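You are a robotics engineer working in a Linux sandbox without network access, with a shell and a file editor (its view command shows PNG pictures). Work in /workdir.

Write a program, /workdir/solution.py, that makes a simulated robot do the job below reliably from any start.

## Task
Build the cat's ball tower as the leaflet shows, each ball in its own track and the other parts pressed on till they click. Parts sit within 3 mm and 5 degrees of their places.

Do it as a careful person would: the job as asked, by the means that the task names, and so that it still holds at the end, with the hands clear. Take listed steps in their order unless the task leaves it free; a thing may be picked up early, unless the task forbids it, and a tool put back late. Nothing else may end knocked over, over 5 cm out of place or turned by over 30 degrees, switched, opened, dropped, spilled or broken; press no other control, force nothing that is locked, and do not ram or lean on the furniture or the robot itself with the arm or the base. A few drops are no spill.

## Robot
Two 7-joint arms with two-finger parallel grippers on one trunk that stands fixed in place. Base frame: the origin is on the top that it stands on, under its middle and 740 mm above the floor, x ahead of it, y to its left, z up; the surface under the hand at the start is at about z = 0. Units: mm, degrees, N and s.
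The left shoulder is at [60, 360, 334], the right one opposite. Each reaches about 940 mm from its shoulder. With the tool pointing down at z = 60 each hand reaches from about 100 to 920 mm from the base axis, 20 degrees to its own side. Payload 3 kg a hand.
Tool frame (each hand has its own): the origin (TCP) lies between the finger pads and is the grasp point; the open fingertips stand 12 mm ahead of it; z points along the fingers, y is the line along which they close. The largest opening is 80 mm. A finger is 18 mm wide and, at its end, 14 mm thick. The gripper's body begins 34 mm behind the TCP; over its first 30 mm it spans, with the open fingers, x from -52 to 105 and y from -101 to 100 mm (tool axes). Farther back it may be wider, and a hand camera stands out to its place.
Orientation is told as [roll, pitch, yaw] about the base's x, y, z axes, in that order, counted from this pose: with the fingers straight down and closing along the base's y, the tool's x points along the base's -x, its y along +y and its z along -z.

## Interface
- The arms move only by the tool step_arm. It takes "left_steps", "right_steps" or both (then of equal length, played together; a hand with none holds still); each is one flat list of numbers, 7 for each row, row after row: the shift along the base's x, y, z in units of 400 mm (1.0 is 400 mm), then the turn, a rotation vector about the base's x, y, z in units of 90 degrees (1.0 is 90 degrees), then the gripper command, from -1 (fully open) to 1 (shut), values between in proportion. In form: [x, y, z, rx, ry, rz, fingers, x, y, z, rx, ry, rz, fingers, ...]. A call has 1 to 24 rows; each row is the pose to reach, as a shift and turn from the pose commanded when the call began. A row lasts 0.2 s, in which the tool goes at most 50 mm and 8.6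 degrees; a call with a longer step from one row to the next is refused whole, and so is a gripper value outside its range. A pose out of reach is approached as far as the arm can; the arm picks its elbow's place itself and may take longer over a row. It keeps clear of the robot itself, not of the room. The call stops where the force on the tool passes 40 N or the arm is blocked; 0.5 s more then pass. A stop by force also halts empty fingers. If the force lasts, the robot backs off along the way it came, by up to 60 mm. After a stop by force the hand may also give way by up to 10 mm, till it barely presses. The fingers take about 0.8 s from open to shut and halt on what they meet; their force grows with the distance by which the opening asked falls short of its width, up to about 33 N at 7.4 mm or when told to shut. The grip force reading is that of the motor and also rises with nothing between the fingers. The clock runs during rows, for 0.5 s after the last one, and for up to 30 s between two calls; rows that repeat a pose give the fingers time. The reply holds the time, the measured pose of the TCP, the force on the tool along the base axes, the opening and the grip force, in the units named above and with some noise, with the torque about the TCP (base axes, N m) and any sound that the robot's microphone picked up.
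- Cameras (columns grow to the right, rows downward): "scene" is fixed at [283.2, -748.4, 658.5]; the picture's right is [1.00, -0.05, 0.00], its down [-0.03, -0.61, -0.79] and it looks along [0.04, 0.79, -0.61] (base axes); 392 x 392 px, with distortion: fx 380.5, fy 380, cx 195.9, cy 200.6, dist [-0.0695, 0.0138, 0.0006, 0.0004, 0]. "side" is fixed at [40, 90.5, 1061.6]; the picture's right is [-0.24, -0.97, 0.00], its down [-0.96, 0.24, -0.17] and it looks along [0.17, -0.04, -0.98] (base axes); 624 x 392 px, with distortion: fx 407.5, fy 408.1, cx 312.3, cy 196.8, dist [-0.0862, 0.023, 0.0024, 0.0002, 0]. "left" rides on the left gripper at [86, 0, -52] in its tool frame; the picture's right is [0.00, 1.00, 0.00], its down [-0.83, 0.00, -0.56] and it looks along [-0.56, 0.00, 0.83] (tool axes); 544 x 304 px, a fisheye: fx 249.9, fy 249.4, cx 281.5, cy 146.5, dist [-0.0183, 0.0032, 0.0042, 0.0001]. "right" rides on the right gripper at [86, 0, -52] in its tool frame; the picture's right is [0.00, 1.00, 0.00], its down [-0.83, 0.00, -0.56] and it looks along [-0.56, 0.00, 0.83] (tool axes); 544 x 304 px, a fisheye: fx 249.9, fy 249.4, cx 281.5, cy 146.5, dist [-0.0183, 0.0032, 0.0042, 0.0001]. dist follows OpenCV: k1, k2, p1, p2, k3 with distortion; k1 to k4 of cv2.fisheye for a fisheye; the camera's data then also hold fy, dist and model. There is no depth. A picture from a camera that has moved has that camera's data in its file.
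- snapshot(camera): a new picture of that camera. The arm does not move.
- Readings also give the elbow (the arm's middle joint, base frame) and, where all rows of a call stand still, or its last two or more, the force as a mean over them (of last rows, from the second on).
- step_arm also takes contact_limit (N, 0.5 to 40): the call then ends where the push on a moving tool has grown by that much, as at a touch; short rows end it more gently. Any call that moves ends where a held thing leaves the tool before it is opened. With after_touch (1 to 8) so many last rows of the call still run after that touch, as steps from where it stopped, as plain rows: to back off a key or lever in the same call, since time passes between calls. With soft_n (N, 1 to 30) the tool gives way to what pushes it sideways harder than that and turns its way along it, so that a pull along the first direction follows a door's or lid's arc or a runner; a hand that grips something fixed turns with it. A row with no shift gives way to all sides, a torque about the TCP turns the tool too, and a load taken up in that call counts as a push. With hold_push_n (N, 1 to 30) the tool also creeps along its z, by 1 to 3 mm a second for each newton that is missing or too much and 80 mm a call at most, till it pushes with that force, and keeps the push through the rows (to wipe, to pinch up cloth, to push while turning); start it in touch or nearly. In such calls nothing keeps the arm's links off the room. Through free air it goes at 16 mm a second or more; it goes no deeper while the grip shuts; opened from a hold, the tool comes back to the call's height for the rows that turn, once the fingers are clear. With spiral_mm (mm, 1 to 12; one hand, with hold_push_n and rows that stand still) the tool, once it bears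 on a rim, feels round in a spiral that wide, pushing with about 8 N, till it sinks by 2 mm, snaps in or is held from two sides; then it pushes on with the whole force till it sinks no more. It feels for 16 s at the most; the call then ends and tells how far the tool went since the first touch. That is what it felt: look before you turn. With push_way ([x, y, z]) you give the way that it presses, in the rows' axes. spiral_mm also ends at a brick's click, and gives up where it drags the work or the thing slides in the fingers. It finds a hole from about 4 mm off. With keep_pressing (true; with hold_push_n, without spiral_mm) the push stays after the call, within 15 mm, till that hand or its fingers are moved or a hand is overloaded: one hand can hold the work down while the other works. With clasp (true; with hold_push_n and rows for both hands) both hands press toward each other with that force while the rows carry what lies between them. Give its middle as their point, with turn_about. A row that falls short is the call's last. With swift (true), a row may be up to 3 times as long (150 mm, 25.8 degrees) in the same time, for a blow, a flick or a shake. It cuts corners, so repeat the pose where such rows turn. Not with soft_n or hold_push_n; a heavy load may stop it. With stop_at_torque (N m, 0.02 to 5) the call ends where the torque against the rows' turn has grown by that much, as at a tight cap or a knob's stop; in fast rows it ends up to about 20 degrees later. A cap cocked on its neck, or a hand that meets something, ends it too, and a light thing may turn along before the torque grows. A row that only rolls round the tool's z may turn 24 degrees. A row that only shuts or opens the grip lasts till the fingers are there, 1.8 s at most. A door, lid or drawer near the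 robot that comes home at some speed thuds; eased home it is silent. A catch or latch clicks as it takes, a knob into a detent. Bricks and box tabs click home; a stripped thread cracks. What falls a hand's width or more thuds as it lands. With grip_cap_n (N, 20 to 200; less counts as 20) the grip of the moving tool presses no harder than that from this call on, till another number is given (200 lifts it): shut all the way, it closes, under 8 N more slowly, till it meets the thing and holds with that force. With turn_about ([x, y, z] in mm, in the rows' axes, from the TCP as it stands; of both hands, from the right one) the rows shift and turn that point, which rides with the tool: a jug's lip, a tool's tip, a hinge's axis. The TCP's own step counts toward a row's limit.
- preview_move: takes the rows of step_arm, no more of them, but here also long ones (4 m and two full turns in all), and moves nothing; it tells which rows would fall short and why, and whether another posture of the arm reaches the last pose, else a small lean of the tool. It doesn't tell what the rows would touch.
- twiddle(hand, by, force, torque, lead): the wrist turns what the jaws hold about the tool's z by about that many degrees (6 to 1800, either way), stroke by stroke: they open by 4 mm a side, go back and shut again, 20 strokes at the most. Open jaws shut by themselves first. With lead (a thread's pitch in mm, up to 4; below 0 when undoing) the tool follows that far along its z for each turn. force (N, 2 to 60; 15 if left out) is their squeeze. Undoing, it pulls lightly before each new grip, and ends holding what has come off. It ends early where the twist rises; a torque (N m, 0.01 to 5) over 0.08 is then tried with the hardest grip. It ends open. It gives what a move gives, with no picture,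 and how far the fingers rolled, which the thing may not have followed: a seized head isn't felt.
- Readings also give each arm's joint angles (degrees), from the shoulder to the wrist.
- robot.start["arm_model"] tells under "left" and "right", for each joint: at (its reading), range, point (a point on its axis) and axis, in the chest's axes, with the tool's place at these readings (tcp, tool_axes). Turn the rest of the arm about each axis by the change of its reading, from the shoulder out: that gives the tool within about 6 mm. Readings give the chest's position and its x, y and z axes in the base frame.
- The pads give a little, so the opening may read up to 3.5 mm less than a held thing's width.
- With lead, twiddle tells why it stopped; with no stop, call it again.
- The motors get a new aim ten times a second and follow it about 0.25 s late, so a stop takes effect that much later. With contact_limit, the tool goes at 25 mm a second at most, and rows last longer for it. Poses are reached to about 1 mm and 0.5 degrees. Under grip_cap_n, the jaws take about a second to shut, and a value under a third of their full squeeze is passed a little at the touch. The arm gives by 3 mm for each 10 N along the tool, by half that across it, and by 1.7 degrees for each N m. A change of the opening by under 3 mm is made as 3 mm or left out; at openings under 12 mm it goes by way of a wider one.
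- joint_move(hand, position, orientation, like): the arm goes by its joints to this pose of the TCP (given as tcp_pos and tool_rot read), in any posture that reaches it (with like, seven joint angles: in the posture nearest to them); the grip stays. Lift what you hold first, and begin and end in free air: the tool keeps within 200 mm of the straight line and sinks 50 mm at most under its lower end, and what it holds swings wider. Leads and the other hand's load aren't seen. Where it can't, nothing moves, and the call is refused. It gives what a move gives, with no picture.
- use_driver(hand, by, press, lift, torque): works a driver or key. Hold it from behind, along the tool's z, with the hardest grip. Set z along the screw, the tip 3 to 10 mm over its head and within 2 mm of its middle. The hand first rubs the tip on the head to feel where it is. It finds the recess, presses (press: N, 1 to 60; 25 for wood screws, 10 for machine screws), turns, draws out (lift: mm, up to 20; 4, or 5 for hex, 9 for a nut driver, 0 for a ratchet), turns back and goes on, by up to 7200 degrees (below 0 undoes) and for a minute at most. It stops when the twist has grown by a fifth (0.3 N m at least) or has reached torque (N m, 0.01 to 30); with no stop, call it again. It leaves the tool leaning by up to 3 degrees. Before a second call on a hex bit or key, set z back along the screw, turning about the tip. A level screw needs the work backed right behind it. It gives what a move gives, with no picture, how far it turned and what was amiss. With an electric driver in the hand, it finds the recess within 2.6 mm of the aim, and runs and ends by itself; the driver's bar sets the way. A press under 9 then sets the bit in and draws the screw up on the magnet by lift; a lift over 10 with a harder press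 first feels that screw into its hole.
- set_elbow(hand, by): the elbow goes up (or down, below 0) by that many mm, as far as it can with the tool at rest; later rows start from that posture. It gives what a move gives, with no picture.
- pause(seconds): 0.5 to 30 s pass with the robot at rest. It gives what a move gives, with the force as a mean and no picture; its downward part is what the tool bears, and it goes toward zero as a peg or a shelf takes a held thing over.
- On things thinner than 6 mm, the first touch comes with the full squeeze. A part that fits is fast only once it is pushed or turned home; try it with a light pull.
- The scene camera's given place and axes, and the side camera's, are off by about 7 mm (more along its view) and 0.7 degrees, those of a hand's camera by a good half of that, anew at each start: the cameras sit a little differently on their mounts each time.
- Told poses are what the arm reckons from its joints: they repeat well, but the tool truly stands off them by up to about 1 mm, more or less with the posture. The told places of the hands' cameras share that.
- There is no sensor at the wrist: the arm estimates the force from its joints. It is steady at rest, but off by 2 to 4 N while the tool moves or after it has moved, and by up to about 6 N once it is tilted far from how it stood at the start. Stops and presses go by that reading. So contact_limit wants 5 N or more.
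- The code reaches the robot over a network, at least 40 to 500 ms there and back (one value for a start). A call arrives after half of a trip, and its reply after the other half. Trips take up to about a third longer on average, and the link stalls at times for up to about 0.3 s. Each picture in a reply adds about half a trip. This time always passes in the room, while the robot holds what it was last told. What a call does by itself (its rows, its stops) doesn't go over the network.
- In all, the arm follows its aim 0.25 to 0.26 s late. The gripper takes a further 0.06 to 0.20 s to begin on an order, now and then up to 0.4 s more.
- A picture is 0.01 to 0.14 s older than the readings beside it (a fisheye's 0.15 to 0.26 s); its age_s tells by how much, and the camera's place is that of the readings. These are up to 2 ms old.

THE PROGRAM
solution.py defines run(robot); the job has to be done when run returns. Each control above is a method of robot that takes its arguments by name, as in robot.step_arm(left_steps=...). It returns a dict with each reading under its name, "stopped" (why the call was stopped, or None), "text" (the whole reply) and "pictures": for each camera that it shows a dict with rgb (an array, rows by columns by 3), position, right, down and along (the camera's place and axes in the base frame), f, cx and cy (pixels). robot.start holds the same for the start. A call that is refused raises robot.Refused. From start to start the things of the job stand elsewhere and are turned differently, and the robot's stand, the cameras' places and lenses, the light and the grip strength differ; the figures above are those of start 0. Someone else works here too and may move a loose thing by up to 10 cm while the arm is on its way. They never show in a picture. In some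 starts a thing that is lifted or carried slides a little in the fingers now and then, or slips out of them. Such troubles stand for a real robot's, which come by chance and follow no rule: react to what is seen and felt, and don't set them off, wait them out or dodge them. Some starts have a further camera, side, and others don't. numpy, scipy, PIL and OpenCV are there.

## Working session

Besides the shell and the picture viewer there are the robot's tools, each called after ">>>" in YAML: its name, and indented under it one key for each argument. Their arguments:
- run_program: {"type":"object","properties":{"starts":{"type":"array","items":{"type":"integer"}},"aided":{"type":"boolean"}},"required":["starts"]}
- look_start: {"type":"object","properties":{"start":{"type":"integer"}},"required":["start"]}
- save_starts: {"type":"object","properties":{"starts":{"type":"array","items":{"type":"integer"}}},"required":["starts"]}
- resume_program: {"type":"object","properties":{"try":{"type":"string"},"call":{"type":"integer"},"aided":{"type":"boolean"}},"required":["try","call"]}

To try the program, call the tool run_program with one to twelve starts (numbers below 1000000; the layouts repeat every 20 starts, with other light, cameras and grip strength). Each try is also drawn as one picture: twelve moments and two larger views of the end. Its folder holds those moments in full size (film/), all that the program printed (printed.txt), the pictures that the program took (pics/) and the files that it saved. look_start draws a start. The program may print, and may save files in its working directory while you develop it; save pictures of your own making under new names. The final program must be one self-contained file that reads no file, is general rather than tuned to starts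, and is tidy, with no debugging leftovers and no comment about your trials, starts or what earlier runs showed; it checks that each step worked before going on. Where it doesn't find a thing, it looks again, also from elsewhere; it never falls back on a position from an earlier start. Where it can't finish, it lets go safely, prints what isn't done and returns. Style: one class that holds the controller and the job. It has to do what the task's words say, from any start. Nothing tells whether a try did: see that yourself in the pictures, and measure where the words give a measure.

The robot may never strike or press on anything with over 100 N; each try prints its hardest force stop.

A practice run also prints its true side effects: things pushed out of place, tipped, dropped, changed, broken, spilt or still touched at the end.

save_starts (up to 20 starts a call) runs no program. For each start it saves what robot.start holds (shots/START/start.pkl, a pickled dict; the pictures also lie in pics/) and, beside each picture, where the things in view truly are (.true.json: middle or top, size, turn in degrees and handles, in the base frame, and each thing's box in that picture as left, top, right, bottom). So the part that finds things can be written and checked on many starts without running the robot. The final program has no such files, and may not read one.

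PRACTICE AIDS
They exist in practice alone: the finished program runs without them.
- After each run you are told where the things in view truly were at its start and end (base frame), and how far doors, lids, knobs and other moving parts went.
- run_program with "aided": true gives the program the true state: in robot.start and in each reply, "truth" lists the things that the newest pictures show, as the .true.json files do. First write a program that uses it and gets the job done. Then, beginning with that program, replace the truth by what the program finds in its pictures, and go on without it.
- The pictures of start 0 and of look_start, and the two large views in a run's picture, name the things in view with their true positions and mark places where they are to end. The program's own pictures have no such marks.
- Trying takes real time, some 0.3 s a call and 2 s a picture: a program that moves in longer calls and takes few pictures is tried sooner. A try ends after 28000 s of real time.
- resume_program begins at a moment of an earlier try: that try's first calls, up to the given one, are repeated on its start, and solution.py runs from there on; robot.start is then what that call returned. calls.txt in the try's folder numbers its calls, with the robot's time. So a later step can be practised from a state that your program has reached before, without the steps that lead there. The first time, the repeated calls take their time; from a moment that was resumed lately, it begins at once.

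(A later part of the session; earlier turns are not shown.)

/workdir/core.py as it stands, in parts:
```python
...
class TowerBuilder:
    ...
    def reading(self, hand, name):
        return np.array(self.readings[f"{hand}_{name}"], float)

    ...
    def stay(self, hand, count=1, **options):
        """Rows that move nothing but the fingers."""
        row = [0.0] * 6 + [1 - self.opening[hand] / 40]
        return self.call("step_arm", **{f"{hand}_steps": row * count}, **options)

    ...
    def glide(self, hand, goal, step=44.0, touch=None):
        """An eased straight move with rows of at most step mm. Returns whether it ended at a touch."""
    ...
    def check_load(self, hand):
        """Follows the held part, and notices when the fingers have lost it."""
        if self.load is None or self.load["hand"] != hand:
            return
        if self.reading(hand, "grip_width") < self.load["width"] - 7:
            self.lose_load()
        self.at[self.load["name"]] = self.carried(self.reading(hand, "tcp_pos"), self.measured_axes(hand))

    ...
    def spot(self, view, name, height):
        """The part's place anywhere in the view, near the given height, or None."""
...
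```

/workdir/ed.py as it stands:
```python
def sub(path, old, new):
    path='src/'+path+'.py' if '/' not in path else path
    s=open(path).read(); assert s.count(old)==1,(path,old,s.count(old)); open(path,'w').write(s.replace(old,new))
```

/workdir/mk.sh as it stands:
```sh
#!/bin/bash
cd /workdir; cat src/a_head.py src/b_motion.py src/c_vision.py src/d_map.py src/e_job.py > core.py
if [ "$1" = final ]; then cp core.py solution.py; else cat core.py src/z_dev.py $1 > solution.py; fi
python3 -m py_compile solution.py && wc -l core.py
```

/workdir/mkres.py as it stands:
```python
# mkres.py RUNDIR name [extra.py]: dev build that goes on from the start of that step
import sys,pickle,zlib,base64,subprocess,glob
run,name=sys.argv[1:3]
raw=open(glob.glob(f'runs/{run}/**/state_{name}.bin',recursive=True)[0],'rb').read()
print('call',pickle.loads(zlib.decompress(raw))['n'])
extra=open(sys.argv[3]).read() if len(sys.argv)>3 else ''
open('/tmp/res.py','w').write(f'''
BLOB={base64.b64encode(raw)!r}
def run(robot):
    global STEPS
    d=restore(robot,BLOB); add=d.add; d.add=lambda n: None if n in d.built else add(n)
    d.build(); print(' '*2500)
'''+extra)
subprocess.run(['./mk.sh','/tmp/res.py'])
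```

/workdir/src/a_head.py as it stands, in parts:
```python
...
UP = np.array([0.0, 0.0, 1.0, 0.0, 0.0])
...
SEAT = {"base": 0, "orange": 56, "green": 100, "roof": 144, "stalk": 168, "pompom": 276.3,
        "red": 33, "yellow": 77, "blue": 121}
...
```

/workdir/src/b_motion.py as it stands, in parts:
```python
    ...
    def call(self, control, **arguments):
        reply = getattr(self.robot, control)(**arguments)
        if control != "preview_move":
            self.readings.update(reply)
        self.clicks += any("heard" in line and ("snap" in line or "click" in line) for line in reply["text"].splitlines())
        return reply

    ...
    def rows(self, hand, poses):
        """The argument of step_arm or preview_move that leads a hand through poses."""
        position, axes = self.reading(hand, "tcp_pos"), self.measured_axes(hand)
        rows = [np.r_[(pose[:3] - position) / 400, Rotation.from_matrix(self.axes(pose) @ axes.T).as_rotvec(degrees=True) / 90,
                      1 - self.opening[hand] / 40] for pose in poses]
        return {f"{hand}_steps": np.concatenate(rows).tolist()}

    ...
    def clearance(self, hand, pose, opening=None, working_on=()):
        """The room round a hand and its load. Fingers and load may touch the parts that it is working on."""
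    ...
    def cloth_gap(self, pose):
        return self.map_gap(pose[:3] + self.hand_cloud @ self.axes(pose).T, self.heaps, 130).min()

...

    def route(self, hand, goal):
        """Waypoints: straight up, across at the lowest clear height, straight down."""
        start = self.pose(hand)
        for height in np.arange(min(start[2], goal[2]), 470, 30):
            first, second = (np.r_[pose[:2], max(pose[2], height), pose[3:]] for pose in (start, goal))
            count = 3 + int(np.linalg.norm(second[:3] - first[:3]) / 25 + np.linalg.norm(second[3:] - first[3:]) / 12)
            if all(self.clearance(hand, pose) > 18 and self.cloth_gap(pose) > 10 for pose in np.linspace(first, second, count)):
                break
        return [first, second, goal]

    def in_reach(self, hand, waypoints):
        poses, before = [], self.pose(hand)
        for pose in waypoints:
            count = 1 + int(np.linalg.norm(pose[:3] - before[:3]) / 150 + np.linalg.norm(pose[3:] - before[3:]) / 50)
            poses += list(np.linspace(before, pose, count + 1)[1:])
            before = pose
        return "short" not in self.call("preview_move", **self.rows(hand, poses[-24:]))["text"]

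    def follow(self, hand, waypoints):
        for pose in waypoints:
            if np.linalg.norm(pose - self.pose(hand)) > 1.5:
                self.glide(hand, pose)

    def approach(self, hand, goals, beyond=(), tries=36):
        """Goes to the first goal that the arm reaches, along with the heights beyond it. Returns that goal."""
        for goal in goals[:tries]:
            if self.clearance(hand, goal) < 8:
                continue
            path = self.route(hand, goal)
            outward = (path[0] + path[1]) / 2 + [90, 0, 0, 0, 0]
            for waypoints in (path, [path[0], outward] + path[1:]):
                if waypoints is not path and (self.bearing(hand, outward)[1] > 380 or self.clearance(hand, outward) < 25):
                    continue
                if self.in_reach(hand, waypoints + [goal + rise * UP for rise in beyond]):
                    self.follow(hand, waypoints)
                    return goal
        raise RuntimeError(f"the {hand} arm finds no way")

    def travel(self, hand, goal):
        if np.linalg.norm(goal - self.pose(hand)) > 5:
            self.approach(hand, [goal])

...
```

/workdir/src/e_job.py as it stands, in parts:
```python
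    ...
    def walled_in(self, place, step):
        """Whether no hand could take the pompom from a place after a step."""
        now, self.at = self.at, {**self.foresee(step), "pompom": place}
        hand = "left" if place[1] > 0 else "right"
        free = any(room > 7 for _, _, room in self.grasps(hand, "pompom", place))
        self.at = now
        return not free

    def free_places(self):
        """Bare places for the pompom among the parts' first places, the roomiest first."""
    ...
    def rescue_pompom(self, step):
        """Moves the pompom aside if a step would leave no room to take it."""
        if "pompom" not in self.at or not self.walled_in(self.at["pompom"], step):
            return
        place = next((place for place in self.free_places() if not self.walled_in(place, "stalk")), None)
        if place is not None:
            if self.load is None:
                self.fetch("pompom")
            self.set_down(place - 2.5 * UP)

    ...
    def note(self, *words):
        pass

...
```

```bash
cd /workdir && python3 - <<'E'
from ed import sub
sub('e_job','''        """Lowers the held part, and again a little aside as long as it meets a rim. Tells whether it sank in."""
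''','''        """Lowers the held part and feels about if it meets a rim. Tells whether it sank in.

        Rubbing round would only swing the stalk in the fingers, so that is dabbed down spot by spot."""
''')
sub('e_job','''            self.glide(hand, seat + aside - 1.5 * UP, 1.2, touch=6)
            height = self.at[name][2] - SEAT[name]
            self.note("probe", aside[:2], height, self.reading(hand, "force"))
            if height < 6:
                return height > -4
''','''            self.glide(hand, seat + aside - 1.5 * UP, 1.2, touch=6)
            if name != "stalk" and self.at[name][2] > SEAT[name] + 6:
                self.stay(hand, 2, hold_push_n=10, push_way=[0, 0, -1], spiral_mm=5)
                self.check_load(hand)
            height = self.at[name][2] - SEAT[name]
            self.note("probe", aside[:2], round(height, 1))
            if name != "stalk" or height < 6:
                return -4 < height < 6
''')
E
sed -i 's/\\|walled .\* False"/\\|walled .* False\\|probe \\[0. 0.\\] -\\?[0-7]\\."/' lg.sh; cat lg.sh; ./mk.sh
```

```text
#!/bin/bash
# brief log of a run: lg.sh 023 [starts]
r=$1; shift
for d in ${@:-$(ls -d runs/${r}_start* | sed 's/.*start//' | sort -n)}; do echo "#### $d"; grep -v "fit \|^ *$\|\] hold \|\] touch \|\] pressed 1\|heard: snap'\]$\|^mount\|^== \|walled .* False\|probe \[0. 0.\] -\?[0-7]\." runs/${r}_start$d/printed.txt | cut -c1-${W:-200} | awk '/preview_move/{n++; if(n>2)next} !/preview_move/{n=0} {print}' | head -${N:-25}; done
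1187 core.py
```

>>> run_program:
  starts: [120,121,122,123,124,125,126,127,128,129]
  aided: true

```text
start 120: the program ran to its end; ended at 447 s after 265 calls; force stops 0; side effects: none; picture: runs/031_start120/film.png
truly, at the start (base frame, mm): cat tower base middle [239.0, 24.0, 34.0], turned 101.0 degrees; track ball middle [193.0, 322.0, 22.0], turned -90.0 degrees; track ball middle [193.0, 247.0, 22.0], turned -90.0 degrees; track ball middle [193.0, 397.0, 22.0], turned -90.0 degrees; middle ball track middle [348.0, 332.0, 32.0], turned -90.0 degrees; upper ball track middle [377.0, -297.0, 32.0], turned -88.0 degrees; tower roof middle [226.0, -213.0, 22.0], turned -88.0 degrees; spring stalk middle [215.0, -347.0, 58.0], turned -88.0 degrees; felt pompom middle [409.0, -52.0, 17.0], turned 160.0 degrees; cat tower leaflet middle [586.0, 60.0, 133.0], turned -91.0 degrees; first cat tower tray middle [298.0, 312.0, 6.0], turned -90.0 degrees; blue t-shirt middle [299.0, 555.0, 39.0], its own corners (two of the hem, then the upper outer ends) [[303.0, 478.0, 7.0], [272.0, 561.0, 2.0], [399.0, 575.0, 1.0], [227.0, 499.0, 3.0]], the middle of its top edge [374.0, 616.0, 7.0], 15% lying open; second cat tower tray middle [308.0, -259.0, 9.0], turned -88.0 degrees
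truly, at the end (base frame, mm): cat tower base middle [239.0, 24.0, 34.0], turned 101.0 degrees; track ball middle [172.0, 63.0, 33.0], turned -84.0 degrees; track ball middle [183.0, 56.0, 77.0], turned -108.0 degrees; track ball middle [193.0, 50.0, 121.0], turned -130.0 degrees; middle ball track middle [239.0, 24.0, 84.0], turned -120.0 degrees; upper ball track middle [239.0, 24.0, 128.0], turned -58.0 degrees; tower roof middle [239.0, 24.0, 162.0], turned -74.0 degrees; spring stalk middle [239.0, 24.0, 220.0], turned -58.0 degrees; felt pompom middle [239.0, 24.0, 277.0], turned 171.0 degrees; blue t-shirt middle [299.0, 556.0, 39.0], its own corners (two of the hem, then the upper outer ends) [[303.0, 478.0, 7.0], [272.0, 561.0, 2.0], [399.0, 575.0, 1.0], [227.0, 499.0, 3.0]], the middle of its top edge [374.0, 616.0, 7.0], 15% lying open; first cat tower tray middle [298.0, 312.0, 6.0], turned -90.0 degrees; second cat tower tray middle [308.0, -259.0, 9.0], turned -88.0 degrees

start 121: the program ran to its end; ended at 387 s after 262 calls; force stops 0; side effects: none; picture: runs/031_start121/film.png
truly, at the start (base frame, mm): cat tower base middle [365.0, -33.0, 34.0], turned -87.0 degrees; track ball middle [295.0, 268.0, 22.0], turned -95.0 degrees; track ball middle [288.0, 193.0, 22.0], turned -95.0 degrees; track ball middle [301.0, 343.0, 22.0], turned -95.0 degrees; middle ball track middle [450.0, 265.0, 32.0], turned -95.0 degrees; upper ball track middle [469.0, -381.0, 32.0], turned -88.0 degrees; tower roof middle [318.0, -299.0, 22.0], turned -88.0 degrees; spring stalk middle [308.0, -433.0, 58.0], turned -88.0 degrees; felt pompom middle [530.0, -114.0, 17.0], turned 11.0 degrees; second cat tower tray middle [400.0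, -344.0, 9.0], turned -88.0 degrees; cat tower leaflet middle [685.0, -30.0, 133.0], turned -91.0 degrees; first cat tower tray middle [398.0, 249.0, 6.0], turned -95.0 degrees; blue t-shirt middle [399.0, 505.0, 39.0], its own corners (two of the hem, then the upper outer ends) [[403.0, 428.0, 7.0], [372.0, 511.0, 2.0], [499.0, 525.0, 1.0], [327.0, 449.0, 3.0]], the middle of its top edge [474.0, 566.0, 7.0], 15% lying open
truly, at the end (base frame, mm): cat tower base middle [365.0, -33.0, 34.0], turned -88.0 degrees; track ball middle [298.0, 6.0, 33.0], turned -82.0 degrees; track ball middle [310.0, 0.0, 77.0], turned -110.0 degrees; track ball middle [320.0, -5.0, 121.0], turned -166.0 degrees; middle ball track middle [365.0, -33.0, 84.0], turned -111.0 degrees; upper ball track middle [365.0, -33.0, 128.0], turned -58.0 degrees; tower roof middle [365.0, -33.0, 162.0], turned -57.0 degrees; spring stalk middle [365.0, -33.0, 220.0], turned -43.0 degrees; felt pompom middle [365.0, -33.0, 277.0], turned 26.0 degrees; blue t-shirt middle [399.0, 505.0, 39.0], its own corners (two of the hem, then the upper outer ends) [[403.0, 428.0, 7.0], [372.0, 511.0, 2.0], [499.0, 525.0, 1.0], [327.0, 449.0, 3.0]], the middle of its top edge [474.0, 566.0, 7.0], 15% lying open; second cat tower tray middle [400.0, -344.0, 9.0], turned -88.0 degrees; first cat tower tray middle [398.0, 249.0, 6.0], turned -95.0 degrees

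start 122: the program ran to its end; ended at 476 s after 279 calls; force stops 0; side effects: none; picture: runs/031_start122/film.png
truly, at the start (base frame, mm): cat tower base middle [392.0, -75.0, 34.0], turned -172.0 degrees; track ball middle [287.0, 232.0, 22.0], turned -91.0 degrees; track ball middle [286.0, 157.0, 22.0], turned -91.0 degrees; track ball middle [288.0, 307.0, 22.0], turned -91.0 degrees; middle ball track middle [442.0, 239.0, 32.0], turned -91.0 degrees; upper ball track middle [466.0, -405.0, 32.0], turned -86.0 degrees; tower roof middle [312.0, -328.0, 22.0], turned -86.0 degrees; spring stalk middle [307.0, -461.0, 58.0], turned -86.0 degrees; felt pompom middle [518.0, -271.0, 21.0], turned 34.0 degrees; cat tower leaflet middle [688.0, -82.0, 133.0], turned -91.0 degrees; second cat tower tray middle [396.0, -370.0, 9.0], turned -86.0 degrees; first cat tower tray middle [392.0, 220.0, 6.0], turned -91.0 degrees; blue t-shirt middle [399.0, 456.0, 39.0], its own corners (two of the hem, then the upper outer ends) [[403.0, 378.0, 7.0], [372.0, 461.0, 2.0], [498.0, 475.0, 1.0], [327.0, 399.0, 3.0]], the middle of its top edge [474.0, 516.0, 7.0], 15% lying open
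truly, at the end (base frame, mm): cat tower base middle [392.0, -75.0, 34.0], turned -172.0 degrees; track ball middle [324.0, -36.0, 33.0], turned -91.0 degrees; track ball middle [336.0, -43.0, 77.0], turned -106.0 degrees; track ball middle [346.0, -49.0, 121.0], turned -162.0 degrees; middle ball track middle [392.0, -75.0, 84.0], turned -106.0 degrees; upper ball track middle [392.0, -75.0, 128.0], turned -70.0 degrees; tower roof middle [392.0, -75.0, 162.0], turned -71.0 degrees; spring stalk middle [392.0, -75.0, 220.0], turned -56.0 degrees; felt pompom middle [392.0, -75.0, 277.0], turned 51.0 degrees; blue t-shirt middle [399.0, 456.0, 39.0], its own corners (two of the hem, then the upper outer ends) [[403.0, 378.0, 7.0], [372.0, 461.0, 2.0], [498.0, 475.0, 1.0], [327.0, 399.0, 3.0]], the middle of its top edge [474.0, 516.0, 7.0], 15% lying open; second cat tower tray middle [396.0, -370.0, 9.0], turned -86.0 degrees; first cat tower tray middle [392.0, 220.0, 6.0], turned -91.0 degrees

start 123: the program ran to its end; ended at 464 s after 254 calls; force stops 0; side effects: none; picture: runs/031_start123/film.png
truly, at the start (base frame, mm): cat tower base middle [353.0, -83.0, 34.0], turned 91.0 degrees; track ball middle [235.0, 211.0, 22.0], turned -85.0 degrees; track ball middle [242.0, 136.0, 22.0], turned -85.0 degrees; track ball middle [229.0, 286.0, 22.0], turned -85.0 degrees; middle ball track middle [389.0, 234.0, 32.0], turned -85.0 degrees; upper ball track middle [422.0, -445.0, 32.0], turned -84.0 degrees; tower roof middle [265.0, -373.0, 22.0], turned -84.0 degrees; spring stalk middle [264.0, -507.0, 58.0], turned -84.0 degrees; felt pompom middle [479.0, -304.0, 21.0], turned -104.0 degrees; cat tower leaflet middle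 [638.0, -49.0, 133.0], turned -90.0 degrees; first cat tower tray middle [341.0, 210.0, 6.0], turned -85.0 degrees; second cat tower tray middle [350.0, -413.0, 9.0], turned -84.0 degrees
truly, at the end (base frame, mm): cat tower base middle [353.0, -82.0, 34.0], turned 91.0 degrees; track ball middle [286.0, -43.0, 33.0], turned -86.0 degrees; track ball middle [297.0, -50.0, 77.0], turned -85.0 degrees; track ball middle [310.0, -53.0, 121.0], turned -73.0 degrees; middle ball track middle [353.0, -82.0, 84.0], turned -100.0 degrees; upper ball track middle [353.0, -82.0, 128.0], turned -69.0 degrees; tower roof middle [353.0, -82.0, 162.0], turned -69.0 degrees; spring stalk middle [353.0, -82.0, 220.0], turned -54.0 degrees; felt pompom middle [353.0, -82.0, 277.0], turned -90.0 degrees; blue t-shirt middle [349.0, 456.0, 39.0], its own corners (two of the hem, then the upper outer ends) [[353.0, 378.0, 7.0], [322.0, 461.0, 2.0], [448.0, 475.0, 1.0], [277.0, 399.0, 3.0]], the middle of its top edge [424.0, 516.0, 7.0], 15% lying open; second cat tower tray middle [350.0, -413.0, 9.0], turned -84.0 degrees; first cat tower tray middle [341.0, 210.0, 6.0], turned -85.0 degrees

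start 124: the program ran to its end; ended at 374 s after 230 calls; force stops 0; side effects: none; picture: runs/031_start124/film.png
truly, at the start (base frame, mm): cat tower base middle [273.0, 0.0, 34.0], turned 163.0 degrees; track ball middle [198.0, 308.0, 22.0], turned -92.0 degrees; track ball middle [196.0, 233.0, 22.0], turned -92.0 degrees; track ball middle [200.0, 383.0, 22.0], turned -92.0 degrees; middle ball track middle [353.0, 313.0, 32.0], turned -92.0 degrees; upper ball track middle [363.0, -352.0, 32.0], turned -92.0 degrees; tower roof middle [218.0, -260.0, 22.0], turned -92.0 degrees; spring stalk middle [198.0, -392.0, 58.0], turned -92.0 degrees; felt pompom middle [452.0, 45.0, 17.0], turned -175.0 degrees; cat tower leaflet middle [592.0, 21.0, 133.0], turned -90.0 degrees; blue t-shirt middle [299.0, 556.0, 39.0], its own corners (two of the hem, then the upper outer ends) [[303.0, 478.0, 7.0], [272.0, 561.0, 2.0], [398.0, 575.0, 1.0], [227.0, 499.0, 3.0]], the middle of its top edge [374.0, 616.0, 7.0], 15% lying open; first cat tower tray middle [303.0, 295.0, 6.0], turned -92.0 degrees
truly, at the end (base frame, mm): cat tower base middle [268.0, 2.0, 34.0], turned 164.0 degrees; track ball middle [205.0, 44.0, 33.0], turned -71.0 degrees; track ball middle [213.0, 35.0, 77.0], turned -109.0 degrees; track ball middle [223.0, 31.0, 121.0], turned -99.0 degrees; middle ball track middle [268.0, 2.0, 84.0], turned -121.0 degrees; upper ball track middle [268.0, 2.0, 128.0], turned -61.0 degrees; tower roof middle [268.0, 2.0, 162.0], turned -77.0 degrees; spring stalk middle [198.0, -392.0, 58.0], turned -92.0 degrees; felt pompom middle [319.0, -259.0, 21.0], turned -159.0 degrees; second cat tower tray middle [296.0, -310.0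, 9.0], turned -92.0 degrees; cat tower leaflet middle [592.0, 21.0, 133.0], turned -90.0 degrees

start 125: the program ran to its end; ended at 493 s after 250 calls; force stops 0; side effects: none; picture: runs/031_start125/film.png
truly, at the start (base frame, mm): cat tower base middle [272.0, -30.0, 34.0], turned -87.0 degrees; track ball middle [189.0, 262.0, 22.0], turned -91.0 degrees; track ball middle [188.0, 187.0, 22.0], turned -91.0 degrees; track ball middle [190.0, 337.0, 22.0], turned -91.0 degrees; middle ball track middle [344.0, 270.0, 32.0], turned -91.0 degrees; upper ball track middle [368.0, -365.0, 32.0], turned -85.0 degrees; tower roof middle [212.0, -291.0, 22.0], turned -85.0 degrees; spring stalk middle [210.0, -425.0, 58.0], turned -85.0 degrees; felt pompom middle [272.0, -181.0, 17.0], turned 1.0 degrees; cat tower leaflet middle [587.0, -8.0, 133.0], turned -89.0 degrees; second cat tower tray middle [296.0, -332.0, 9.0], turned -85.0 degrees; first cat tower tray middle [294.0, 250.0, 6.0], turned -91.0 degrees; blue t-shirt middle [299.0, 505.0, 39.0], its own corners (two of the hem, then the upper outer ends) [[303.0, 428.0, 7.0], [272.0, 511.0, 2.0], [399.0, 525.0, 1.0], [227.0, 449.0, 3.0]], the middle of its top edge [374.0, 566.0, 7.0], 15% lying open
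truly, at the end (base frame, mm): cat tower base middle [271.0, -29.0, 34.0], turned -87.0 degrees; track ball middle [204.0, 11.0, 33.0], turned -83.0 degrees; track ball middle [215.0, 3.0, 77.0], turned -94.0 degrees; track ball middle [225.0, -2.0, 121.0], turned -100.0 degrees; middle ball track middle [271.0, -29.0, 84.0], turned -106.0 degrees; upper ball track middle [271.0, -29.0, 128.0], turned -54.0 degrees; tower roof middle [271.0, -29.0, 162.0], turned -70.0 degrees; spring stalk middle [271.0, -29.0, 220.0], turned -39.0 degrees; felt pompom middle [271.0, -29.0, 277.0], turned -59.0 degrees; blue t-shirt middle [299.0, 505.0, 39.0], its own corners (two of the hem, then the upper outer ends) [[303.0, 428.0, 7.0], [272.0, 511.0, 2.0], [399.0, 525.0, 1.0], [227.0, 449.0, 3.0]], the middle of its top edge [374.0, 566.0, 7.0], 15% lying open; second cat tower tray middle [296.0, -332.0, 9.0], turned -85.0 degrees; first cat tower tray middle [294.0, 250.0, 6.0], turned -91.0 degrees

start 126: the program ran to its end; ended at 424 s after 256 calls; force stops 0; side effects: none; picture: runs/031_start126/film.png
truly, at the start (base frame, mm): cat tower base middle [268.0, -45.0, 34.0], turned 160.0 degrees; track ball middle [245.0, 278.0, 22.0], turned -95.0 degrees; track ball middle [238.0, 203.0, 22.0], turned -95.0 degrees; track ball middle [252.0, 353.0, 22.0], turned -95.0 degrees; middle ball track middle [400.0, 274.0, 32.0], turned -95.0 degrees; upper ball track middle [418.0, -375.0, 32.0], turned -90.0 degrees; tower roof middle [270.0, -287.0, 22.0], turned -90.0 degrees; spring stalk middle [255.0, -420.0, 58.0], turned -90.0 degrees; felt pompom middle [421.0, -233.0, 21.0], turned -81.0 degrees; cat tower leaflet middle [635.0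, -40.0, 133.0], turned -90.0 degrees; second cat tower tray middle [350.0, -335.0, 9.0], turned -90.0 degrees; first cat tower tray middle [349.0, 258.0, 6.0], turned -95.0 degrees
truly, at the end (base frame, mm): cat tower base middle [267.0, -45.0, 34.0], turned 160.0 degrees; track ball middle [199.0, -7.0, 33.0], turned -83.0 degrees; track ball middle [213.0, -13.0, 77.0], turned -110.0 degrees; track ball middle [221.0, -19.0, 121.0], turned -163.0 degrees; middle ball track middle [267.0, -45.0, 84.0], turned -125.0 degrees; upper ball track middle [267.0, -45.0, 128.0], turned -60.0 degrees; tower roof middle [267.0, -45.0, 162.0], turned -78.0 degrees; spring stalk middle [267.0, -45.0, 220.0], turned -45.0 degrees; felt pompom middle [267.0, -45.0, 277.0], turned -126.0 degrees; blue t-shirt middle [349.0, 505.0, 39.0], its own corners (two of the hem, then the upper outer ends) [[353.0, 428.0, 7.0], [322.0, 511.0, 2.0], [449.0, 525.0, 1.0], [277.0, 449.0, 3.0]], the middle of its top edge [424.0, 566.0, 7.0], 15% lying open; second cat tower tray middle [350.0, -335.0, 9.0], turned -90.0 degrees; first cat tower tray middle [349.0, 259.0, 6.0], turned -95.0 degrees

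start 127: the program ran to its end; ended at 382 s after 256 calls; force stops 0; side effects: none; picture: runs/031_start127/film.png
truly, at the start (base frame, mm): cat tower base middle [370.0, 10.0, 34.0], turned -90.0 degrees; track ball middle [289.0, 280.0, 22.0], turned -91.0 degrees; track ball middle [287.0, 205.0, 22.0], turned -91.0 degrees; track ball middle [290.0, 355.0, 22.0], turned -91.0 degrees; middle ball track middle [444.0, 287.0, 32.0], turned -91.0 degrees; upper ball track middle [466.0, -361.0, 32.0], turned -92.0 degrees; tower roof middle [320.0, -269.0, 22.0], turned -92.0 degrees; spring stalk middle [301.0, -401.0, 58.0], turned -92.0 degrees; felt pompom middle [463.0, -137.0, 17.0], turned -146.0 degrees; cat tower leaflet middle [684.0, -27.0, 133.0], turned -90.0 degrees; second cat tower tray middle [399.0, -319.0, 9.0], turned -92.0 degrees; first cat tower tray middle [393.0, 268.0, 6.0], turned -91.0 degrees; blue t-shirt middle [399.0, 555.0, 39.0], its own corners (two of the hem, then the upper outer ends) [[403.0, 478.0, 7.0], [372.0, 561.0, 2.0], [499.0, 575.0, 1.0], [327.0, 499.0, 3.0]], the middle of its top edge [474.0, 616.0, 7.0], 15% lying open
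truly, at the end (base frame, mm): cat tower base middle [370.0, 11.0, 34.0], turned -90.0 degrees; track ball middle [303.0, 50.0, 33.0], turned -122.0 degrees; track ball middle [314.0, 43.0, 77.0], turned -106.0 degrees; track ball middle [325.0, 38.0, 121.0], turned -95.0 degrees; middle ball track middle [370.0, 11.0, 84.0], turned -121.0 degrees; upper ball track middle [370.0, 11.0, 128.0], turned -62.0 degrees; tower roof middle [370.0, 11.0, 162.0], turned -77.0 degrees; spring stalk middle [370.0, 11.0, 220.0], turned -62.0 degrees; felt pompom middle [370.0, 11.0, 277.0], turned 153.0 degrees; blue t-shirt middle [399.0, 555.0, 39.0], its own corners (two of the hem, then the upper outer ends) [[403.0, 478.0, 7.0], [372.0, 561.0, 2.0], [499.0, 575.0, 1.0], [327.0, 499.0, 3.0]], the middle of its top edge [474.0, 616.0, 7.0], 15% lying open; second cat tower tray middle [399.0, -319.0, 9.0], turned -92.0 degrees; first cat tower tray middle [393.0, 268.0, 6.0], turned -91.0 degrees

start 128: the program ran to its end; ended at 446 s after 258 calls; force stops 0; side effects: none; picture: runs/031_start128/film.png
truly, at the start (base frame, mm): cat tower base middle [393.0, 11.0, 34.0], turned 93.0 degrees; track ball middle [292.0, 320.0, 22.0], turned -97.0 degrees; track ball middle [284.0, 245.0, 22.0], turned -97.0 degrees; track ball middle [301.0, 394.0, 22.0], turned -97.0 degrees; middle ball track middle [448.0, 312.0, 32.0], turned -97.0 degrees; upper ball track middle [460.0, -321.0, 32.0], turned -94.0 degrees; tower roof middle [319.0, -222.0, 22.0], turned -94.0 degrees; spring stalk middle [294.0, -354.0, 58.0], turned -94.0 degrees; felt pompom middle [432.0, -200.0, 21.0], turned 43.0 degrees; cat tower leaflet middle [686.0,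 0.0, 133.0], turned -90.0 degrees; second cat tower tray middle [396.0, -276.0, 9.0], turned -94.0 degrees; first cat tower tray middle [396.0, 298.0, 6.0], turned -97.0 degrees; blue t-shirt middle [399.0, 556.0, 39.0], its own corners (two of the hem, then the upper outer ends) [[403.0, 478.0, 7.0], [372.0, 561.0, 2.0], [498.0, 575.0, 1.0], [327.0, 499.0, 3.0]], the middle of its top edge [474.0, 616.0, 7.0], 15% lying open
truly, at the end (base frame, mm): cat tower base middle [393.0, 11.0, 34.0], turned 94.0 degrees; track ball middle [325.0, 49.0, 33.0], turned -83.0 degrees; track ball middle [337.0, 43.0, 77.0], turned -112.0 degrees; track ball middle [347.0, 38.0, 121.0], turned -168.0 degrees; middle ball track middle [393.0, 11.0, 84.0], turned -127.0 degrees; upper ball track middle [393.0, 11.0, 128.0], turned -64.0 degrees; tower roof middle [393.0, 11.0, 162.0], turned -79.0 degrees; spring stalk middle [393.0, 11.0, 220.0], turned -64.0 degrees; felt pompom middle [393.0, 11.0, 277.0], turned 59.0 degrees; blue t-shirt middle [399.0, 556.0, 39.0], its own corners (two of the hem, then the upper outer ends) [[403.0, 478.0, 7.0], [372.0, 561.0, 2.0], [498.0, 575.0, 1.0], [327.0, 499.0, 3.0]], the middle of its top edge [474.0, 616.0, 7.0], 15% lying open; first cat tower tray middle [396.0, 298.0, 6.0], turned -97.0 degrees; second cat tower tray middle [396.0, -276.0, 9.0], turned -94.0 degrees

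start 129: the program ran to its end; ended at 394 s after 255 calls; force stops 0; side effects: none; picture: runs/031_start129/film.png
truly, at the start (base frame, mm): cat tower base middle [326.0, 21.0, 34.0], turned 89.0 degrees; track ball middle [289.0, 305.0, 22.0], turned -87.0 degrees; track ball middle [293.0, 230.0, 22.0], turned -87.0 degrees; track ball middle [285.0, 380.0, 22.0], turned -87.0 degrees; middle ball track middle [443.0, 323.0, 32.0], turned -87.0 degrees; upper ball track middle [440.0, -362.0, 32.0], turned -85.0 degrees; tower roof middle [285.0, -286.0, 22.0], turned -85.0 degrees; spring stalk middle [282.0, -420.0, 58.0], turned -85.0 degrees; felt pompom middle [488.0, -87.0, 17.0], turned 102.0 degrees; cat tower leaflet middle [665.0, -86.0, 133.0], turned -87.0 degrees; second cat tower tray middle [369.0, -327.0, 9.0], turned -85.0 degrees; first cat tower tray middle [395.0, 300.0, 6.0], turned -87.0 degrees; blue t-shirt middle [399.0, 555.0, 39.0], its own corners (two of the hem, then the upper outer ends) [[403.0, 478.0, 7.0], [372.0, 561.0, 2.0], [499.0, 575.0, 1.0], [327.0, 499.0, 3.0]], the middle of its top edge [474.0, 616.0, 7.0], 15% lying open
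truly, at the end (base frame, mm): cat tower base middle [326.0, 21.0, 34.0], turned 89.0 degrees; track ball middle [259.0, 61.0, 33.0], turned -89.0 degrees; track ball middle [269.0, 54.0, 77.0], turned -102.0 degrees; track ball middle [278.0, 49.0, 121.0], turned -101.0 degrees; middle ball track middle [326.0, 21.0, 84.0], turned -117.0 degrees; upper ball track middle [326.0, 21.0, 128.0], turned -56.0 degrees; tower roof middle [326.0, 21.0, 162.0], turned -71.0 degrees; spring stalk middle [326.0, 21.0, 220.0], turned -39.0 degrees; felt pompom middle [326.0, 21.0, 277.0], turned 118.0 degrees; blue t-shirt middle [399.0, 555.0, 39.0], its own corners (two of the hem, then the upper outer ends) [[403.0, 478.0, 7.0], [372.0, 561.0, 2.0], [499.0, 575.0, 1.0], [327.0, 499.0, 3.0]], the middle of its top edge [474.0, 616.0, 7.0], 15% lying open; second cat tower tray middle [369.0, -327.0, 9.0], turned -85.0 degrees; first cat tower tray middle [395.0, 301.0, 6.0], turned -87.0 degrees
```

```bash
cd /workdir && W=170 N=14 ./lg.sh 031; echo; sed -n '/add roof/,$p' runs/031_start124/printed.txt | grep -v "^ *$" | cut -c1-190 | head -50
```

```text
#### 120
The tower is built.
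#### 121
adding the orange part: the orange part has moved
adding the orange part: the orange part has moved
The tower is built.
#### 122
  [47] walled orange True 1.5
   [255] t=433.9 step_arm ['stopped in row 1 (left hand): the held thing left the tool; the commanded pose is now the measured one']
The tower is built.
#### 123
   [228] t=417.9 step_arm ['stopped in row 1 (right hand): the held thing left the tool; the commanded pose is now the measured one']
The tower is built.
#### 124
   [70] t=135.6 step_arm ['the left tool went since the first touch: [-1.8, 3.5, 0.0]', 'stopped in row 2 (left hand): it sank and bears again, or is held from two sides;
  [191] walled stalk True 1.5
   [203] t=347.2 step_arm ['stopped in row 1 (left hand): the held thing left the tool; the commanded pose is now the measured one']
   [206] t=351.5 preview_move ['left hand would fall short: row 6, 7, 8, 9, 10 (row 6: the arm would meet the other arm; short by 25.0 mm and 2.0 degrees; another posture
   [207] t=351.5 preview_move ['left hand would fall short: row 7, 8, 9, 10, 11 (row 7: the arm would meet the other arm; short by 31.0 mm and 4.0 degrees; another postur
adding the stalk part: the left arm finds no way
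   [222] t=372.0 preview_move ['left hand would fall short: row 3, 4, 5, 6, 7, 8, 9, 10 (row 3: the arm would meet the other arm; short by 5.0 mm and 0.0 degrees; another
adding the stalk part: the left arm finds no way
   [223] t=372.0 preview_move ['left hand would fall short: row 3, 4, 5, 6, 7, 8, 9, 10 (row 3: the arm would meet the other arm; short by 5.0 mm and 0.0 degrees; another
adding the stalk part: the left arm finds no way
   [224] t=372.0 preview_move ['left hand would fall short: row 3, 4, 5, 6, 7, 8, 9, 10 (row 3: the arm would meet the other arm; short by 5.0 mm and 0.0 degrees; another
adding the stalk part: the left arm finds no way
   [225] t=372.0 preview_move ['left hand would fall short: row 3, 4, 5, 6, 7, 8, 9, 10 (row 3: the arm would meet the other arm; short by 5.0 mm and 0.0 degrees; another
adding the stalk part: the left arm finds no way
#### 125
   [226] t=445.1 step_arm ['stopped in row 1 (right hand): the held thing left the tool; the commanded pose is now the measured one']
The tower is built.
#### 126
   [229] t=378.3 step_arm ['stopped in row 1 (right hand): the held thing left the tool; the commanded pose is now the measured one']
The tower is built.
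#### 127
   [230] t=343.4 step_arm ['stopped in row 1 (right hand): the held thing left the tool; the commanded pose is now the measured one']
The tower is built.
#### 128
   [231] t=399.3 step_arm ['stopped in row 1 (right hand): the held thing left the tool; the commanded pose is now the measured one']
The tower is built.
#### 129
   [181] t=282.1 step_arm ['the right tool went since the first touch: [-0.6, -0.9, 0.8]', 'stopped in row 2 (right hand): it sank and bears again, or is held from two si
The tower is built.

== [157] t=271.8 add roof
    [162] fit green r1 [267.84   2.37  99.99   0.02   0.01] 0.99 err [-0.16  0.37 -0.01] tilt 0
    [166] fit roof r1 [ 217.66 -259.05    4.45    0.     -0.  ] 1.00 err [-0.34  0.95  0.45] tilt 0
    [168] fit roof r2 [ 217.51 -259.25    4.35    0.01   -0.01] 1.00 err [-0.49  0.75  0.35] tilt 0
  [172] hold roof off [-21.12  -0.    25.94] axis [ 0.64  0.   -0.77] w 38.0 pose [ 217.8 -258.9   37.8   15.    40. ]
    [177] fit roof r1 [268.52   1.75 177.17  -0.37  -0.57] 1.00 err [-0.48 -0.25  0.17] tilt 1
  [177] hold roof off [-21.02   0.03  26.38] axis [ 0.64  0.   -0.77] w 38.0 pose [268.9    2.2  210.9   30.    39.81]
    [178] fit green l1 [266.26   2.07  99.98   0.01   0.  ] 0.94 err [-1.74  0.07 -0.02] tilt 0
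  [181] probe [0. 0.] 1.9
  [181] touch [267.68   2.04 145.88   0.11  -0.18] [268.3    2.2  179.6   30.    39.81] [-1.3 -2.1  0.9]
   [185] t=315.6 step_arm ['heard: snap']
  [186] pressed 1 [268.     2.4  178.1   30.    39.81] [-4.4 -2.1  4.9] 38.0
    [191] fit roof r1 [267.92   2.57 144.84   0.    -0.  ] 1.00 err [-0.08  0.57  0.84] tilt 0
  [191] walled stalk True 1.5
    [197] fit pompom l1 [450.35  45.4   17.48   0.    -0.  ] 1.00 err [-1.65  0.4   1.48] tilt 0
    [199] fit pompom l2 [450.58  45.29  16.17   0.    -0.  ] 1.00 err [-1.42  0.29  0.17] tilt 0
   [203] t=347.2 step_arm ['stopped in row 1 (left hand): the held thing left the tool; the commanded pose is now the measured one']
  [204] hold pompom off [-1.01  0.    7.06] axis [ 0.17 -0.   -0.99] w 33.0 pose [450.8  45.4  23.3   0.   10. ]
   [206] t=351.5 preview_move ['left hand would fall short: row 6, 7, 8, 9, 10 (row 6: the arm would meet the other arm; short by 25.0 mm and 2.0 degrees; another posture of the arm ']
   [207] t=351.5 preview_move ['left hand would fall short: row 7, 8, 9, 10, 11 (row 7: the arm would meet the other arm; short by 31.0 mm and 4.0 degrees; another posture of the arm']
   [208] t=351.5 preview_move ['left hand would fall short: row 6, 7, 8, 9, 10 (row 6: the arm would meet the other arm; short by 55.0 mm and 3.0 degrees; another posture of the arm ']
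   [209] t=351.5 preview_move ['left hand would fall short: row 7, 8, 9, 10, 11 (row 7: the arm would meet the other arm; short by 38.0 mm and 7.0 degrees; another posture of the arm']
   [210] t=351.5 preview_move ['left hand would fall short: row 6, 7 (row 6: the arm would meet the other arm; short by 63.0 mm and 0.0 degrees; another posture of the arm reaches th']
   [211] t=351.5 preview_move ['left hand would fall short: row 7, 8, 9, 10, 11 (row 7: the arm would meet the other arm; short by 43.0 mm and 9.0 degrees; another posture of the arm']
    [216] fit pompom l1 [ 318.1  -257.84   44.53    0.12   -0.07] 0.84 err [-0.9   1.16 -1.47] tilt 0
  [216] hold pompom off [-1.68  0.28  8.  ] axis [ 0.17 -0.   -0.99] w 33.0 pose [ 317.9 -258.2   52.7   15.     9.9]
== [220] t=372.0 add stalk
   [221] t=372.0 preview_move ['left hand would fall short: row 3, 4, 5, 6, 7, 8, 9, 10 (row 3: the arm would meet the other arm; short by 5.0 mm and 0.0 degrees; another posture of ']
adding the stalk part: the left arm finds no way
== [221] t=372.0 add stalk
   [222] t=372.0 preview_move ['left hand would fall short: row 3, 4, 5, 6, 7, 8, 9, 10 (row 3: the arm would meet the other arm; short by 5.0 mm and 0.0 degrees; another posture of ']
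adding the stalk part: the left arm finds no way
== [222] t=372.0 add stalk
   [223] t=372.0 preview_move ['left hand would fall short: row 3, 4, 5, 6, 7, 8, 9, 10 (row 3: the arm would meet the other arm; short by 5.0 mm and 0.0 degrees; another posture of ']
adding the stalk part: the left arm finds no way
== [223] t=372.0 add stalk
   [224] t=372.0 preview_move ['left hand would fall short: row 3, 4, 5, 6, 7, 8, 9, 10 (row 3: the arm would meet the other arm; short by 5.0 mm and 0.0 degrees; another posture of ']
adding the stalk part: the left arm finds no way
== [224] t=372.0 add stalk
   [225] t=372.0 preview_move ['left hand would fall short: row 3, 4, 5, 6, 7, 8, 9, 10 (row 3: the arm would meet the other arm; short by 5.0 mm and 0.0 degrees; another posture of ']
adding the stalk part: the left arm finds no way
== [225] t=372.0 add stalk
   [226] t=372.0 preview_move ['left hand would fall short: row 3, 4, 5, 6, 7, 8, 9, 10 (row 3: the arm would meet the other arm; short by 5.0 mm and 0.0 degrees; another posture of ']
adding the stalk part: the left arm finds no way
== [226] t=372.0 add stalk
   [227] t=372.0 preview_move ['left hand would fall short: row 3, 4, 5, 6, 7, 8, 9, 10 (row 3: the arm would meet the other arm; short by 5.0 mm and 0.0 degrees; another posture of ']
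adding the stalk part: the left arm finds no way
== [227] t=372.0 add stalk
   [228] t=372.0 preview_move ['left hand would fall short: row 3, 4, 5, 6, 7, 8, 9, 10 (row 3: the arm would meet the other arm; short by 5.0 mm and 0.0 degrees; another posture of ']
adding the stalk part: the left arm finds no way
```

```bash
cd /workdir && sed -n '/add orange/,/add yellow/p' runs/031_start124/printed.txt | cut -c1-170; sed -n '/add roof/,/add stalk/p' runs/031_start129/printed.txt | cut -c1-170 | sed -n '5,14p'; sed -n '/add orange/,/hold orange/p' runs/031_start121/printed.txt | cut -c1-150; sed -n '66,71p' runs/031_start124/calls.txt
```

```text
== [50] t=94.0 add orange
    [54] fit orange l1 [352.88 313.37   4.15   0.01   0.02] 0.83 err [-0.12  0.37  0.15] tilt 0
    [56] fit orange l2 [352.8  313.29   4.27   0.01   0.06] 0.83 err [-0.2   0.29  0.27] tilt 0
  [60] hold orange off [ 1.18  0.   34.02] axis [-0.01  0.   -1.  ] w 43.6 pose [353.8 313.4  38.3   0.    0. ]
    [65] fit orange l1 [272.07  -0.37  88.9   -0.16   0.12] 0.63 err [-0.93  0.63 -0.1 ] tilt 0
  [65] hold orange off [ 1.56 -0.01 34.69] axis [-0.01  0.   -1.  ] w 44.0 pose [273.3   -1.   123.6  -30.    -0.36]
    [66] fit base r1 [271.05   0.7    0.16  -0.01  -0.01] 0.93 err [-0.95  1.7   0.16] tilt 0
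   [70] t=135.6 step_arm ['the left tool went since the first touch: [-1.8, 3.5, 0.0]', 'stopped in row 2 (left hand): it sank and bears again, or is held from two sides;
  [70] probe [0. 0.] 0.7
  [70] touch [270.19   3.04  56.69  -0.14  -0.24] [271.2    2.4   91.4  -30.    -0.33] [-1.5 -1.1  1.5]
   [74] t=140.7 step_arm ['heard: snap']
  [75] pressed 1 [270.9    2.2   90.2  -30.    -0.33] [-1.2 -0.1  0.7] 44.0
    [80] fit orange l1 [270.09   2.73  54.61  -0.     0.02] 0.98 err [ 0.09  0.73 -1.39] tilt 0
== [80] t=148.9 add yellow
  [171] hold roof off [-11.04  -0.    30.64] axis [ 0.34  0.   -0.94] w 38.8 pose [ 285.3 -287.1   36.4   15.    20. ]
    [176] fit roof r1 [327.02  21.   177.67  -0.22  -0.2 ] 0.87 err [ 0.02 -0.   -0.33] tilt 0
  [176] hold roof off [-10.84   0.07  30.78] axis [ 0.34  0.   -0.94] w 38.8 pose [327.3   21.2  210.3   30.    20.03]
    [177] fit green l1 [324.7   22.52  99.98   0.01  -0.  ] 0.95 err [-1.3   1.52 -0.02] tilt 0
   [181] t=282.1 step_arm ['the right tool went since the first touch: [-0.6, -0.9, 0.8]', 'stopped in row 2 (right hand): it sank and bears again, or is held from two si
  [181] probe [0. 0.] 2.0
  [181] touch [325.28  20.86 145.97   0.59  -0.66] [325.3   20.6  178.6   30.    20.06] [ 5.3  1.1 -2.8]
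   [185] t=286.8 step_arm ['heard: snap']
  [186] pressed 1 [325.9   20.9  176.4   30.    20.06] [ 6.5 -1.8  1. ] 38.8
    [191] fit roof r1 [326.38  20.69 144.44   0.    -0.  ] 1.00 err [ 0.38 -0.31  0.44] tilt 0
== [47] t=73.7 add orange
    [51] fit orange l1 [449.62 265.26   4.05   0.03   0.  ] 0.95 err [-0.38  0.26  0.05] tilt 0
adding the orange part: the orange part has moved
== [54] t=84.8 add orange
    [58] fit orange l1 [405.32 230.61   1.93  -0.01  -0.01] 1.00 err [ 1.32  0.61 -2.07] tilt 0
adding the orange part: the orange part has moved
== [58] t=86.9 add orange
    [62] fit orange l1 [404.25 229.95   3.37   0.02   0.01] 0.88 err [ 0.25 -0.05 -0.63] tilt 0
    [64] fit orange l2 [404.17 230.26   3.62   0.04  -0.01] 0.82 err [ 0.17  0.26 -0.38] tilt 0
  [68] hold orange off [ 0.01 -0.   33.48] axis [ 0. -0. -1.] w 43.1 pose [404.2 230.1  37.1 -15.    0. ]
66 120.0 s snapshot
67 121.7 s step_arm
68 123.4 s step_arm
69 125.9 s step_arm
70 135.6 s step_arm
71 136.9 s step_arm
```

```bash
cd /workdir && python3 - <<'E'
from ed import sub
s=open('src/b_motion.py').read()
a=s.index('    def route(self, hand, goal):'); b=s.index('    def in_reach(')
s=s[:a]+'''    def route(self, hand, goal, *by_way_of):
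        """Waypoints: straight up, across at the lowest clear height, straight down."""
        start = self.pose(hand)
        for height in np.arange(min(start[2], goal[2]), 470, 30):
            path = [np.r_[pose[:2], max(pose[2], height), pose[3:]] for pose in (start, *by_way_of, goal)]
            poses = self.along(path, 25, 12)
            if all(self.clearance(hand, pose) > 18 and self.cloth_gap(pose) > 10 for pose in path[:1] + poses):
                break
        return path + [goal]

    @staticmethod
    def along(waypoints, length, angle):
        """Poses from the first waypoint on, spaced by no more than a length and an angle."""
        poses = []
        for before, pose in zip(waypoints, waypoints[1:]):
            count = 1 + int(np.linalg.norm(pose[:3] - before[:3]) / length + np.linalg.norm(pose[3:] - before[3:]) / angle)
            poses += list(np.linspace(before, pose, count + 1)[1:])
        return poses

    def detours(self, hand, goal):
        """Lists of poses to go by, the most direct first."""
        start = self.pose(hand)
        middle = (start + goal) / 2
        turning_late, turning_early = np.r_[goal[:3], start[3:]], np.r_[start[:3], goal[3:]]
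        ahead = np.array([90, 0, 0, 0, 0])
        return [[], [middle + ahead], [turning_late], [turning_early], [start + ahead, turning_late + ahead]]

'''+s[b:]
a=s.index('    def in_reach('); b=s.index('    def follow(')
s=s[:a]+'''    def in_reach(self, hand, waypoints):
        poses = self.along([self.pose(hand)] + waypoints, 150, 50)
        return "short" not in self.call("preview_move", **self.rows(hand, poses[-24:]))["text"]

'''+s[b:]
a=s.index('    def approach('); b=s.index('    def travel(')
s=s[:a]+'''    def approach(self, hand, goals, beyond=()):
        """Goes to the first goal that the arm reaches, along with the heights beyond it. Returns that goal."""
        goals = [goal for goal in goals[:36] if self.clearance(hand, goal) >= 8]
        for chosen, kinds in ((goals, slice(2)), (goals[:8], slice(2, None))):
            for goal in chosen:
                for detour in self.detours(hand, goal)[kinds]:
                    path = self.route(hand, goal, *detour)
                    if detour and min(self.clearance(hand, pose) for pose in self.along(path[:-1], 25, 12)) < 8:
                        continue
                    if self.in_reach(hand, path + [goal + rise * UP for rise in beyond]):
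                        self.follow(hand, path)
                        return goal
        raise RuntimeError(f"the {hand} arm finds no way")

'''+s[b:]
open('src/b_motion.py','w').write(s)
sub('e_job','''        place = next((place for place in self.free_places() if not self.walled_in(place, "stalk")), None)
''','''        side = np.sign(self.at["pompom"][1])
        places = sorted(self.free_places(), key=lambda place: place[1] * side < -100)
        place = next((place for place in places if not self.walled_in(place, "stalk")), None)
''')
sub('e_job','''1.2, touch=6)
            if name != "stalk"''','''1.2, touch=6 if name == "stalk" else 9)
            if name != "stalk"''')
E
python3 mkres.py 031_start124 stalk
```

```text
1201 core.py
call 220
```

>>> resume_program:
  try: "031_start124"
  call: 220
  aided: true

```text
start 124: the program ran to its end; ended at 543 s after 100 calls; force stops 0; side effects: none; picture: runs/032_start124/film.png
truly, at the start (base frame, mm): cat tower base middle [273.0, 0.0, 34.0], turned 163.0 degrees; track ball middle [198.0, 308.0, 22.0], turned -92.0 degrees; track ball middle [196.0, 233.0, 22.0], turned -92.0 degrees; track ball middle [200.0, 383.0, 22.0], turned -92.0 degrees; middle ball track middle [353.0, 313.0, 32.0], turned -92.0 degrees; upper ball track middle [363.0, -352.0, 32.0], turned -92.0 degrees; tower roof middle [218.0, -260.0, 22.0], turned -92.0 degrees; spring stalk middle [198.0, -392.0, 58.0], turned -92.0 degrees; felt pompom middle [452.0, 45.0, 17.0], turned -175.0 degrees; cat tower leaflet middle [592.0, 21.0, 133.0], turned -90.0 degrees; blue t-shirt middle [299.0, 556.0, 39.0], its own corners (two of the hem, then the upper outer ends) [[303.0, 478.0, 7.0], [272.0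, 561.0, 2.0], [398.0, 575.0, 1.0], [227.0, 499.0, 3.0]], the middle of its top edge [374.0, 616.0, 7.0], 15% lying open; first cat tower tray middle [303.0, 295.0, 6.0], turned -92.0 degrees
truly, at the end (base frame, mm): cat tower base middle [268.0, 2.0, 34.0], turned 164.0 degrees; track ball middle [205.0, 44.0, 33.0], turned -71.0 degrees; track ball middle [213.0, 35.0, 77.0], turned -109.0 degrees; track ball middle [223.0, 31.0, 121.0], turned -99.0 degrees; middle ball track middle [268.0, 2.0, 84.0], turned -121.0 degrees; upper ball track middle [268.0, 2.0, 128.0], turned -61.0 degrees; tower roof middle [268.0, 2.0, 162.0], turned -77.0 degrees; spring stalk middle [268.0, 2.0, 220.0], turned -62.0 degrees; felt pompom middle [268.0, 2.0, 277.0], turned 153.0 degrees; blue t-shirt middle [299.0, 556.0, 39.0], its own corners (two of the hem, then the upper outer ends) [[303.0, 478.0, 7.0], [272.0, 561.0, 2.0], [398.0, 575.0, 1.0], [227.0, 499.0, 3.0]], the middle of its top edge [374.0, 616.0, 7.0], 15% lying open; second cat tower tray middle [296.0, -310.0, 9.0], turned -92.0 degrees; first cat tower tray middle [303.0, 295.0, 6.0], turned -92.0 degrees
```

```bash
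cd /workdir && W=190 N=30 ./lg.sh 032
```

```text
#### 124
  [220] walled stalk True 1.3
   [221] t=372.0 preview_move ['left hand would fall short: row 3, 4, 5, 6, 7, 8, 9, 10 (row 3: the arm would meet the other arm; short by 5.0 mm and 0.0 degrees; another posture of ']
   [235] t=398.8 step_arm ['stopped in row 1 (right hand): the held thing left the tool; the commanded pose is now the measured one']
   [238] t=403.1 preview_move ['right hand would fall short: row 7, 8, 9, 10, 11 (row 7: the arm would meet the other arm; short by 20.0 mm and 1.0 degrees; another posture of the ar']
   [239] t=403.1 preview_move ['right hand would fall short: row 7, 8, 9, 10, 11 (row 7: the arm would meet the other arm; short by 21.0 mm and 1.0 degrees; another posture of the ar']
   [296] t=502.3 step_arm ['stopped in row 1 (left hand): the held thing left the tool; the commanded pose is now the measured one']
The tower is built.
```

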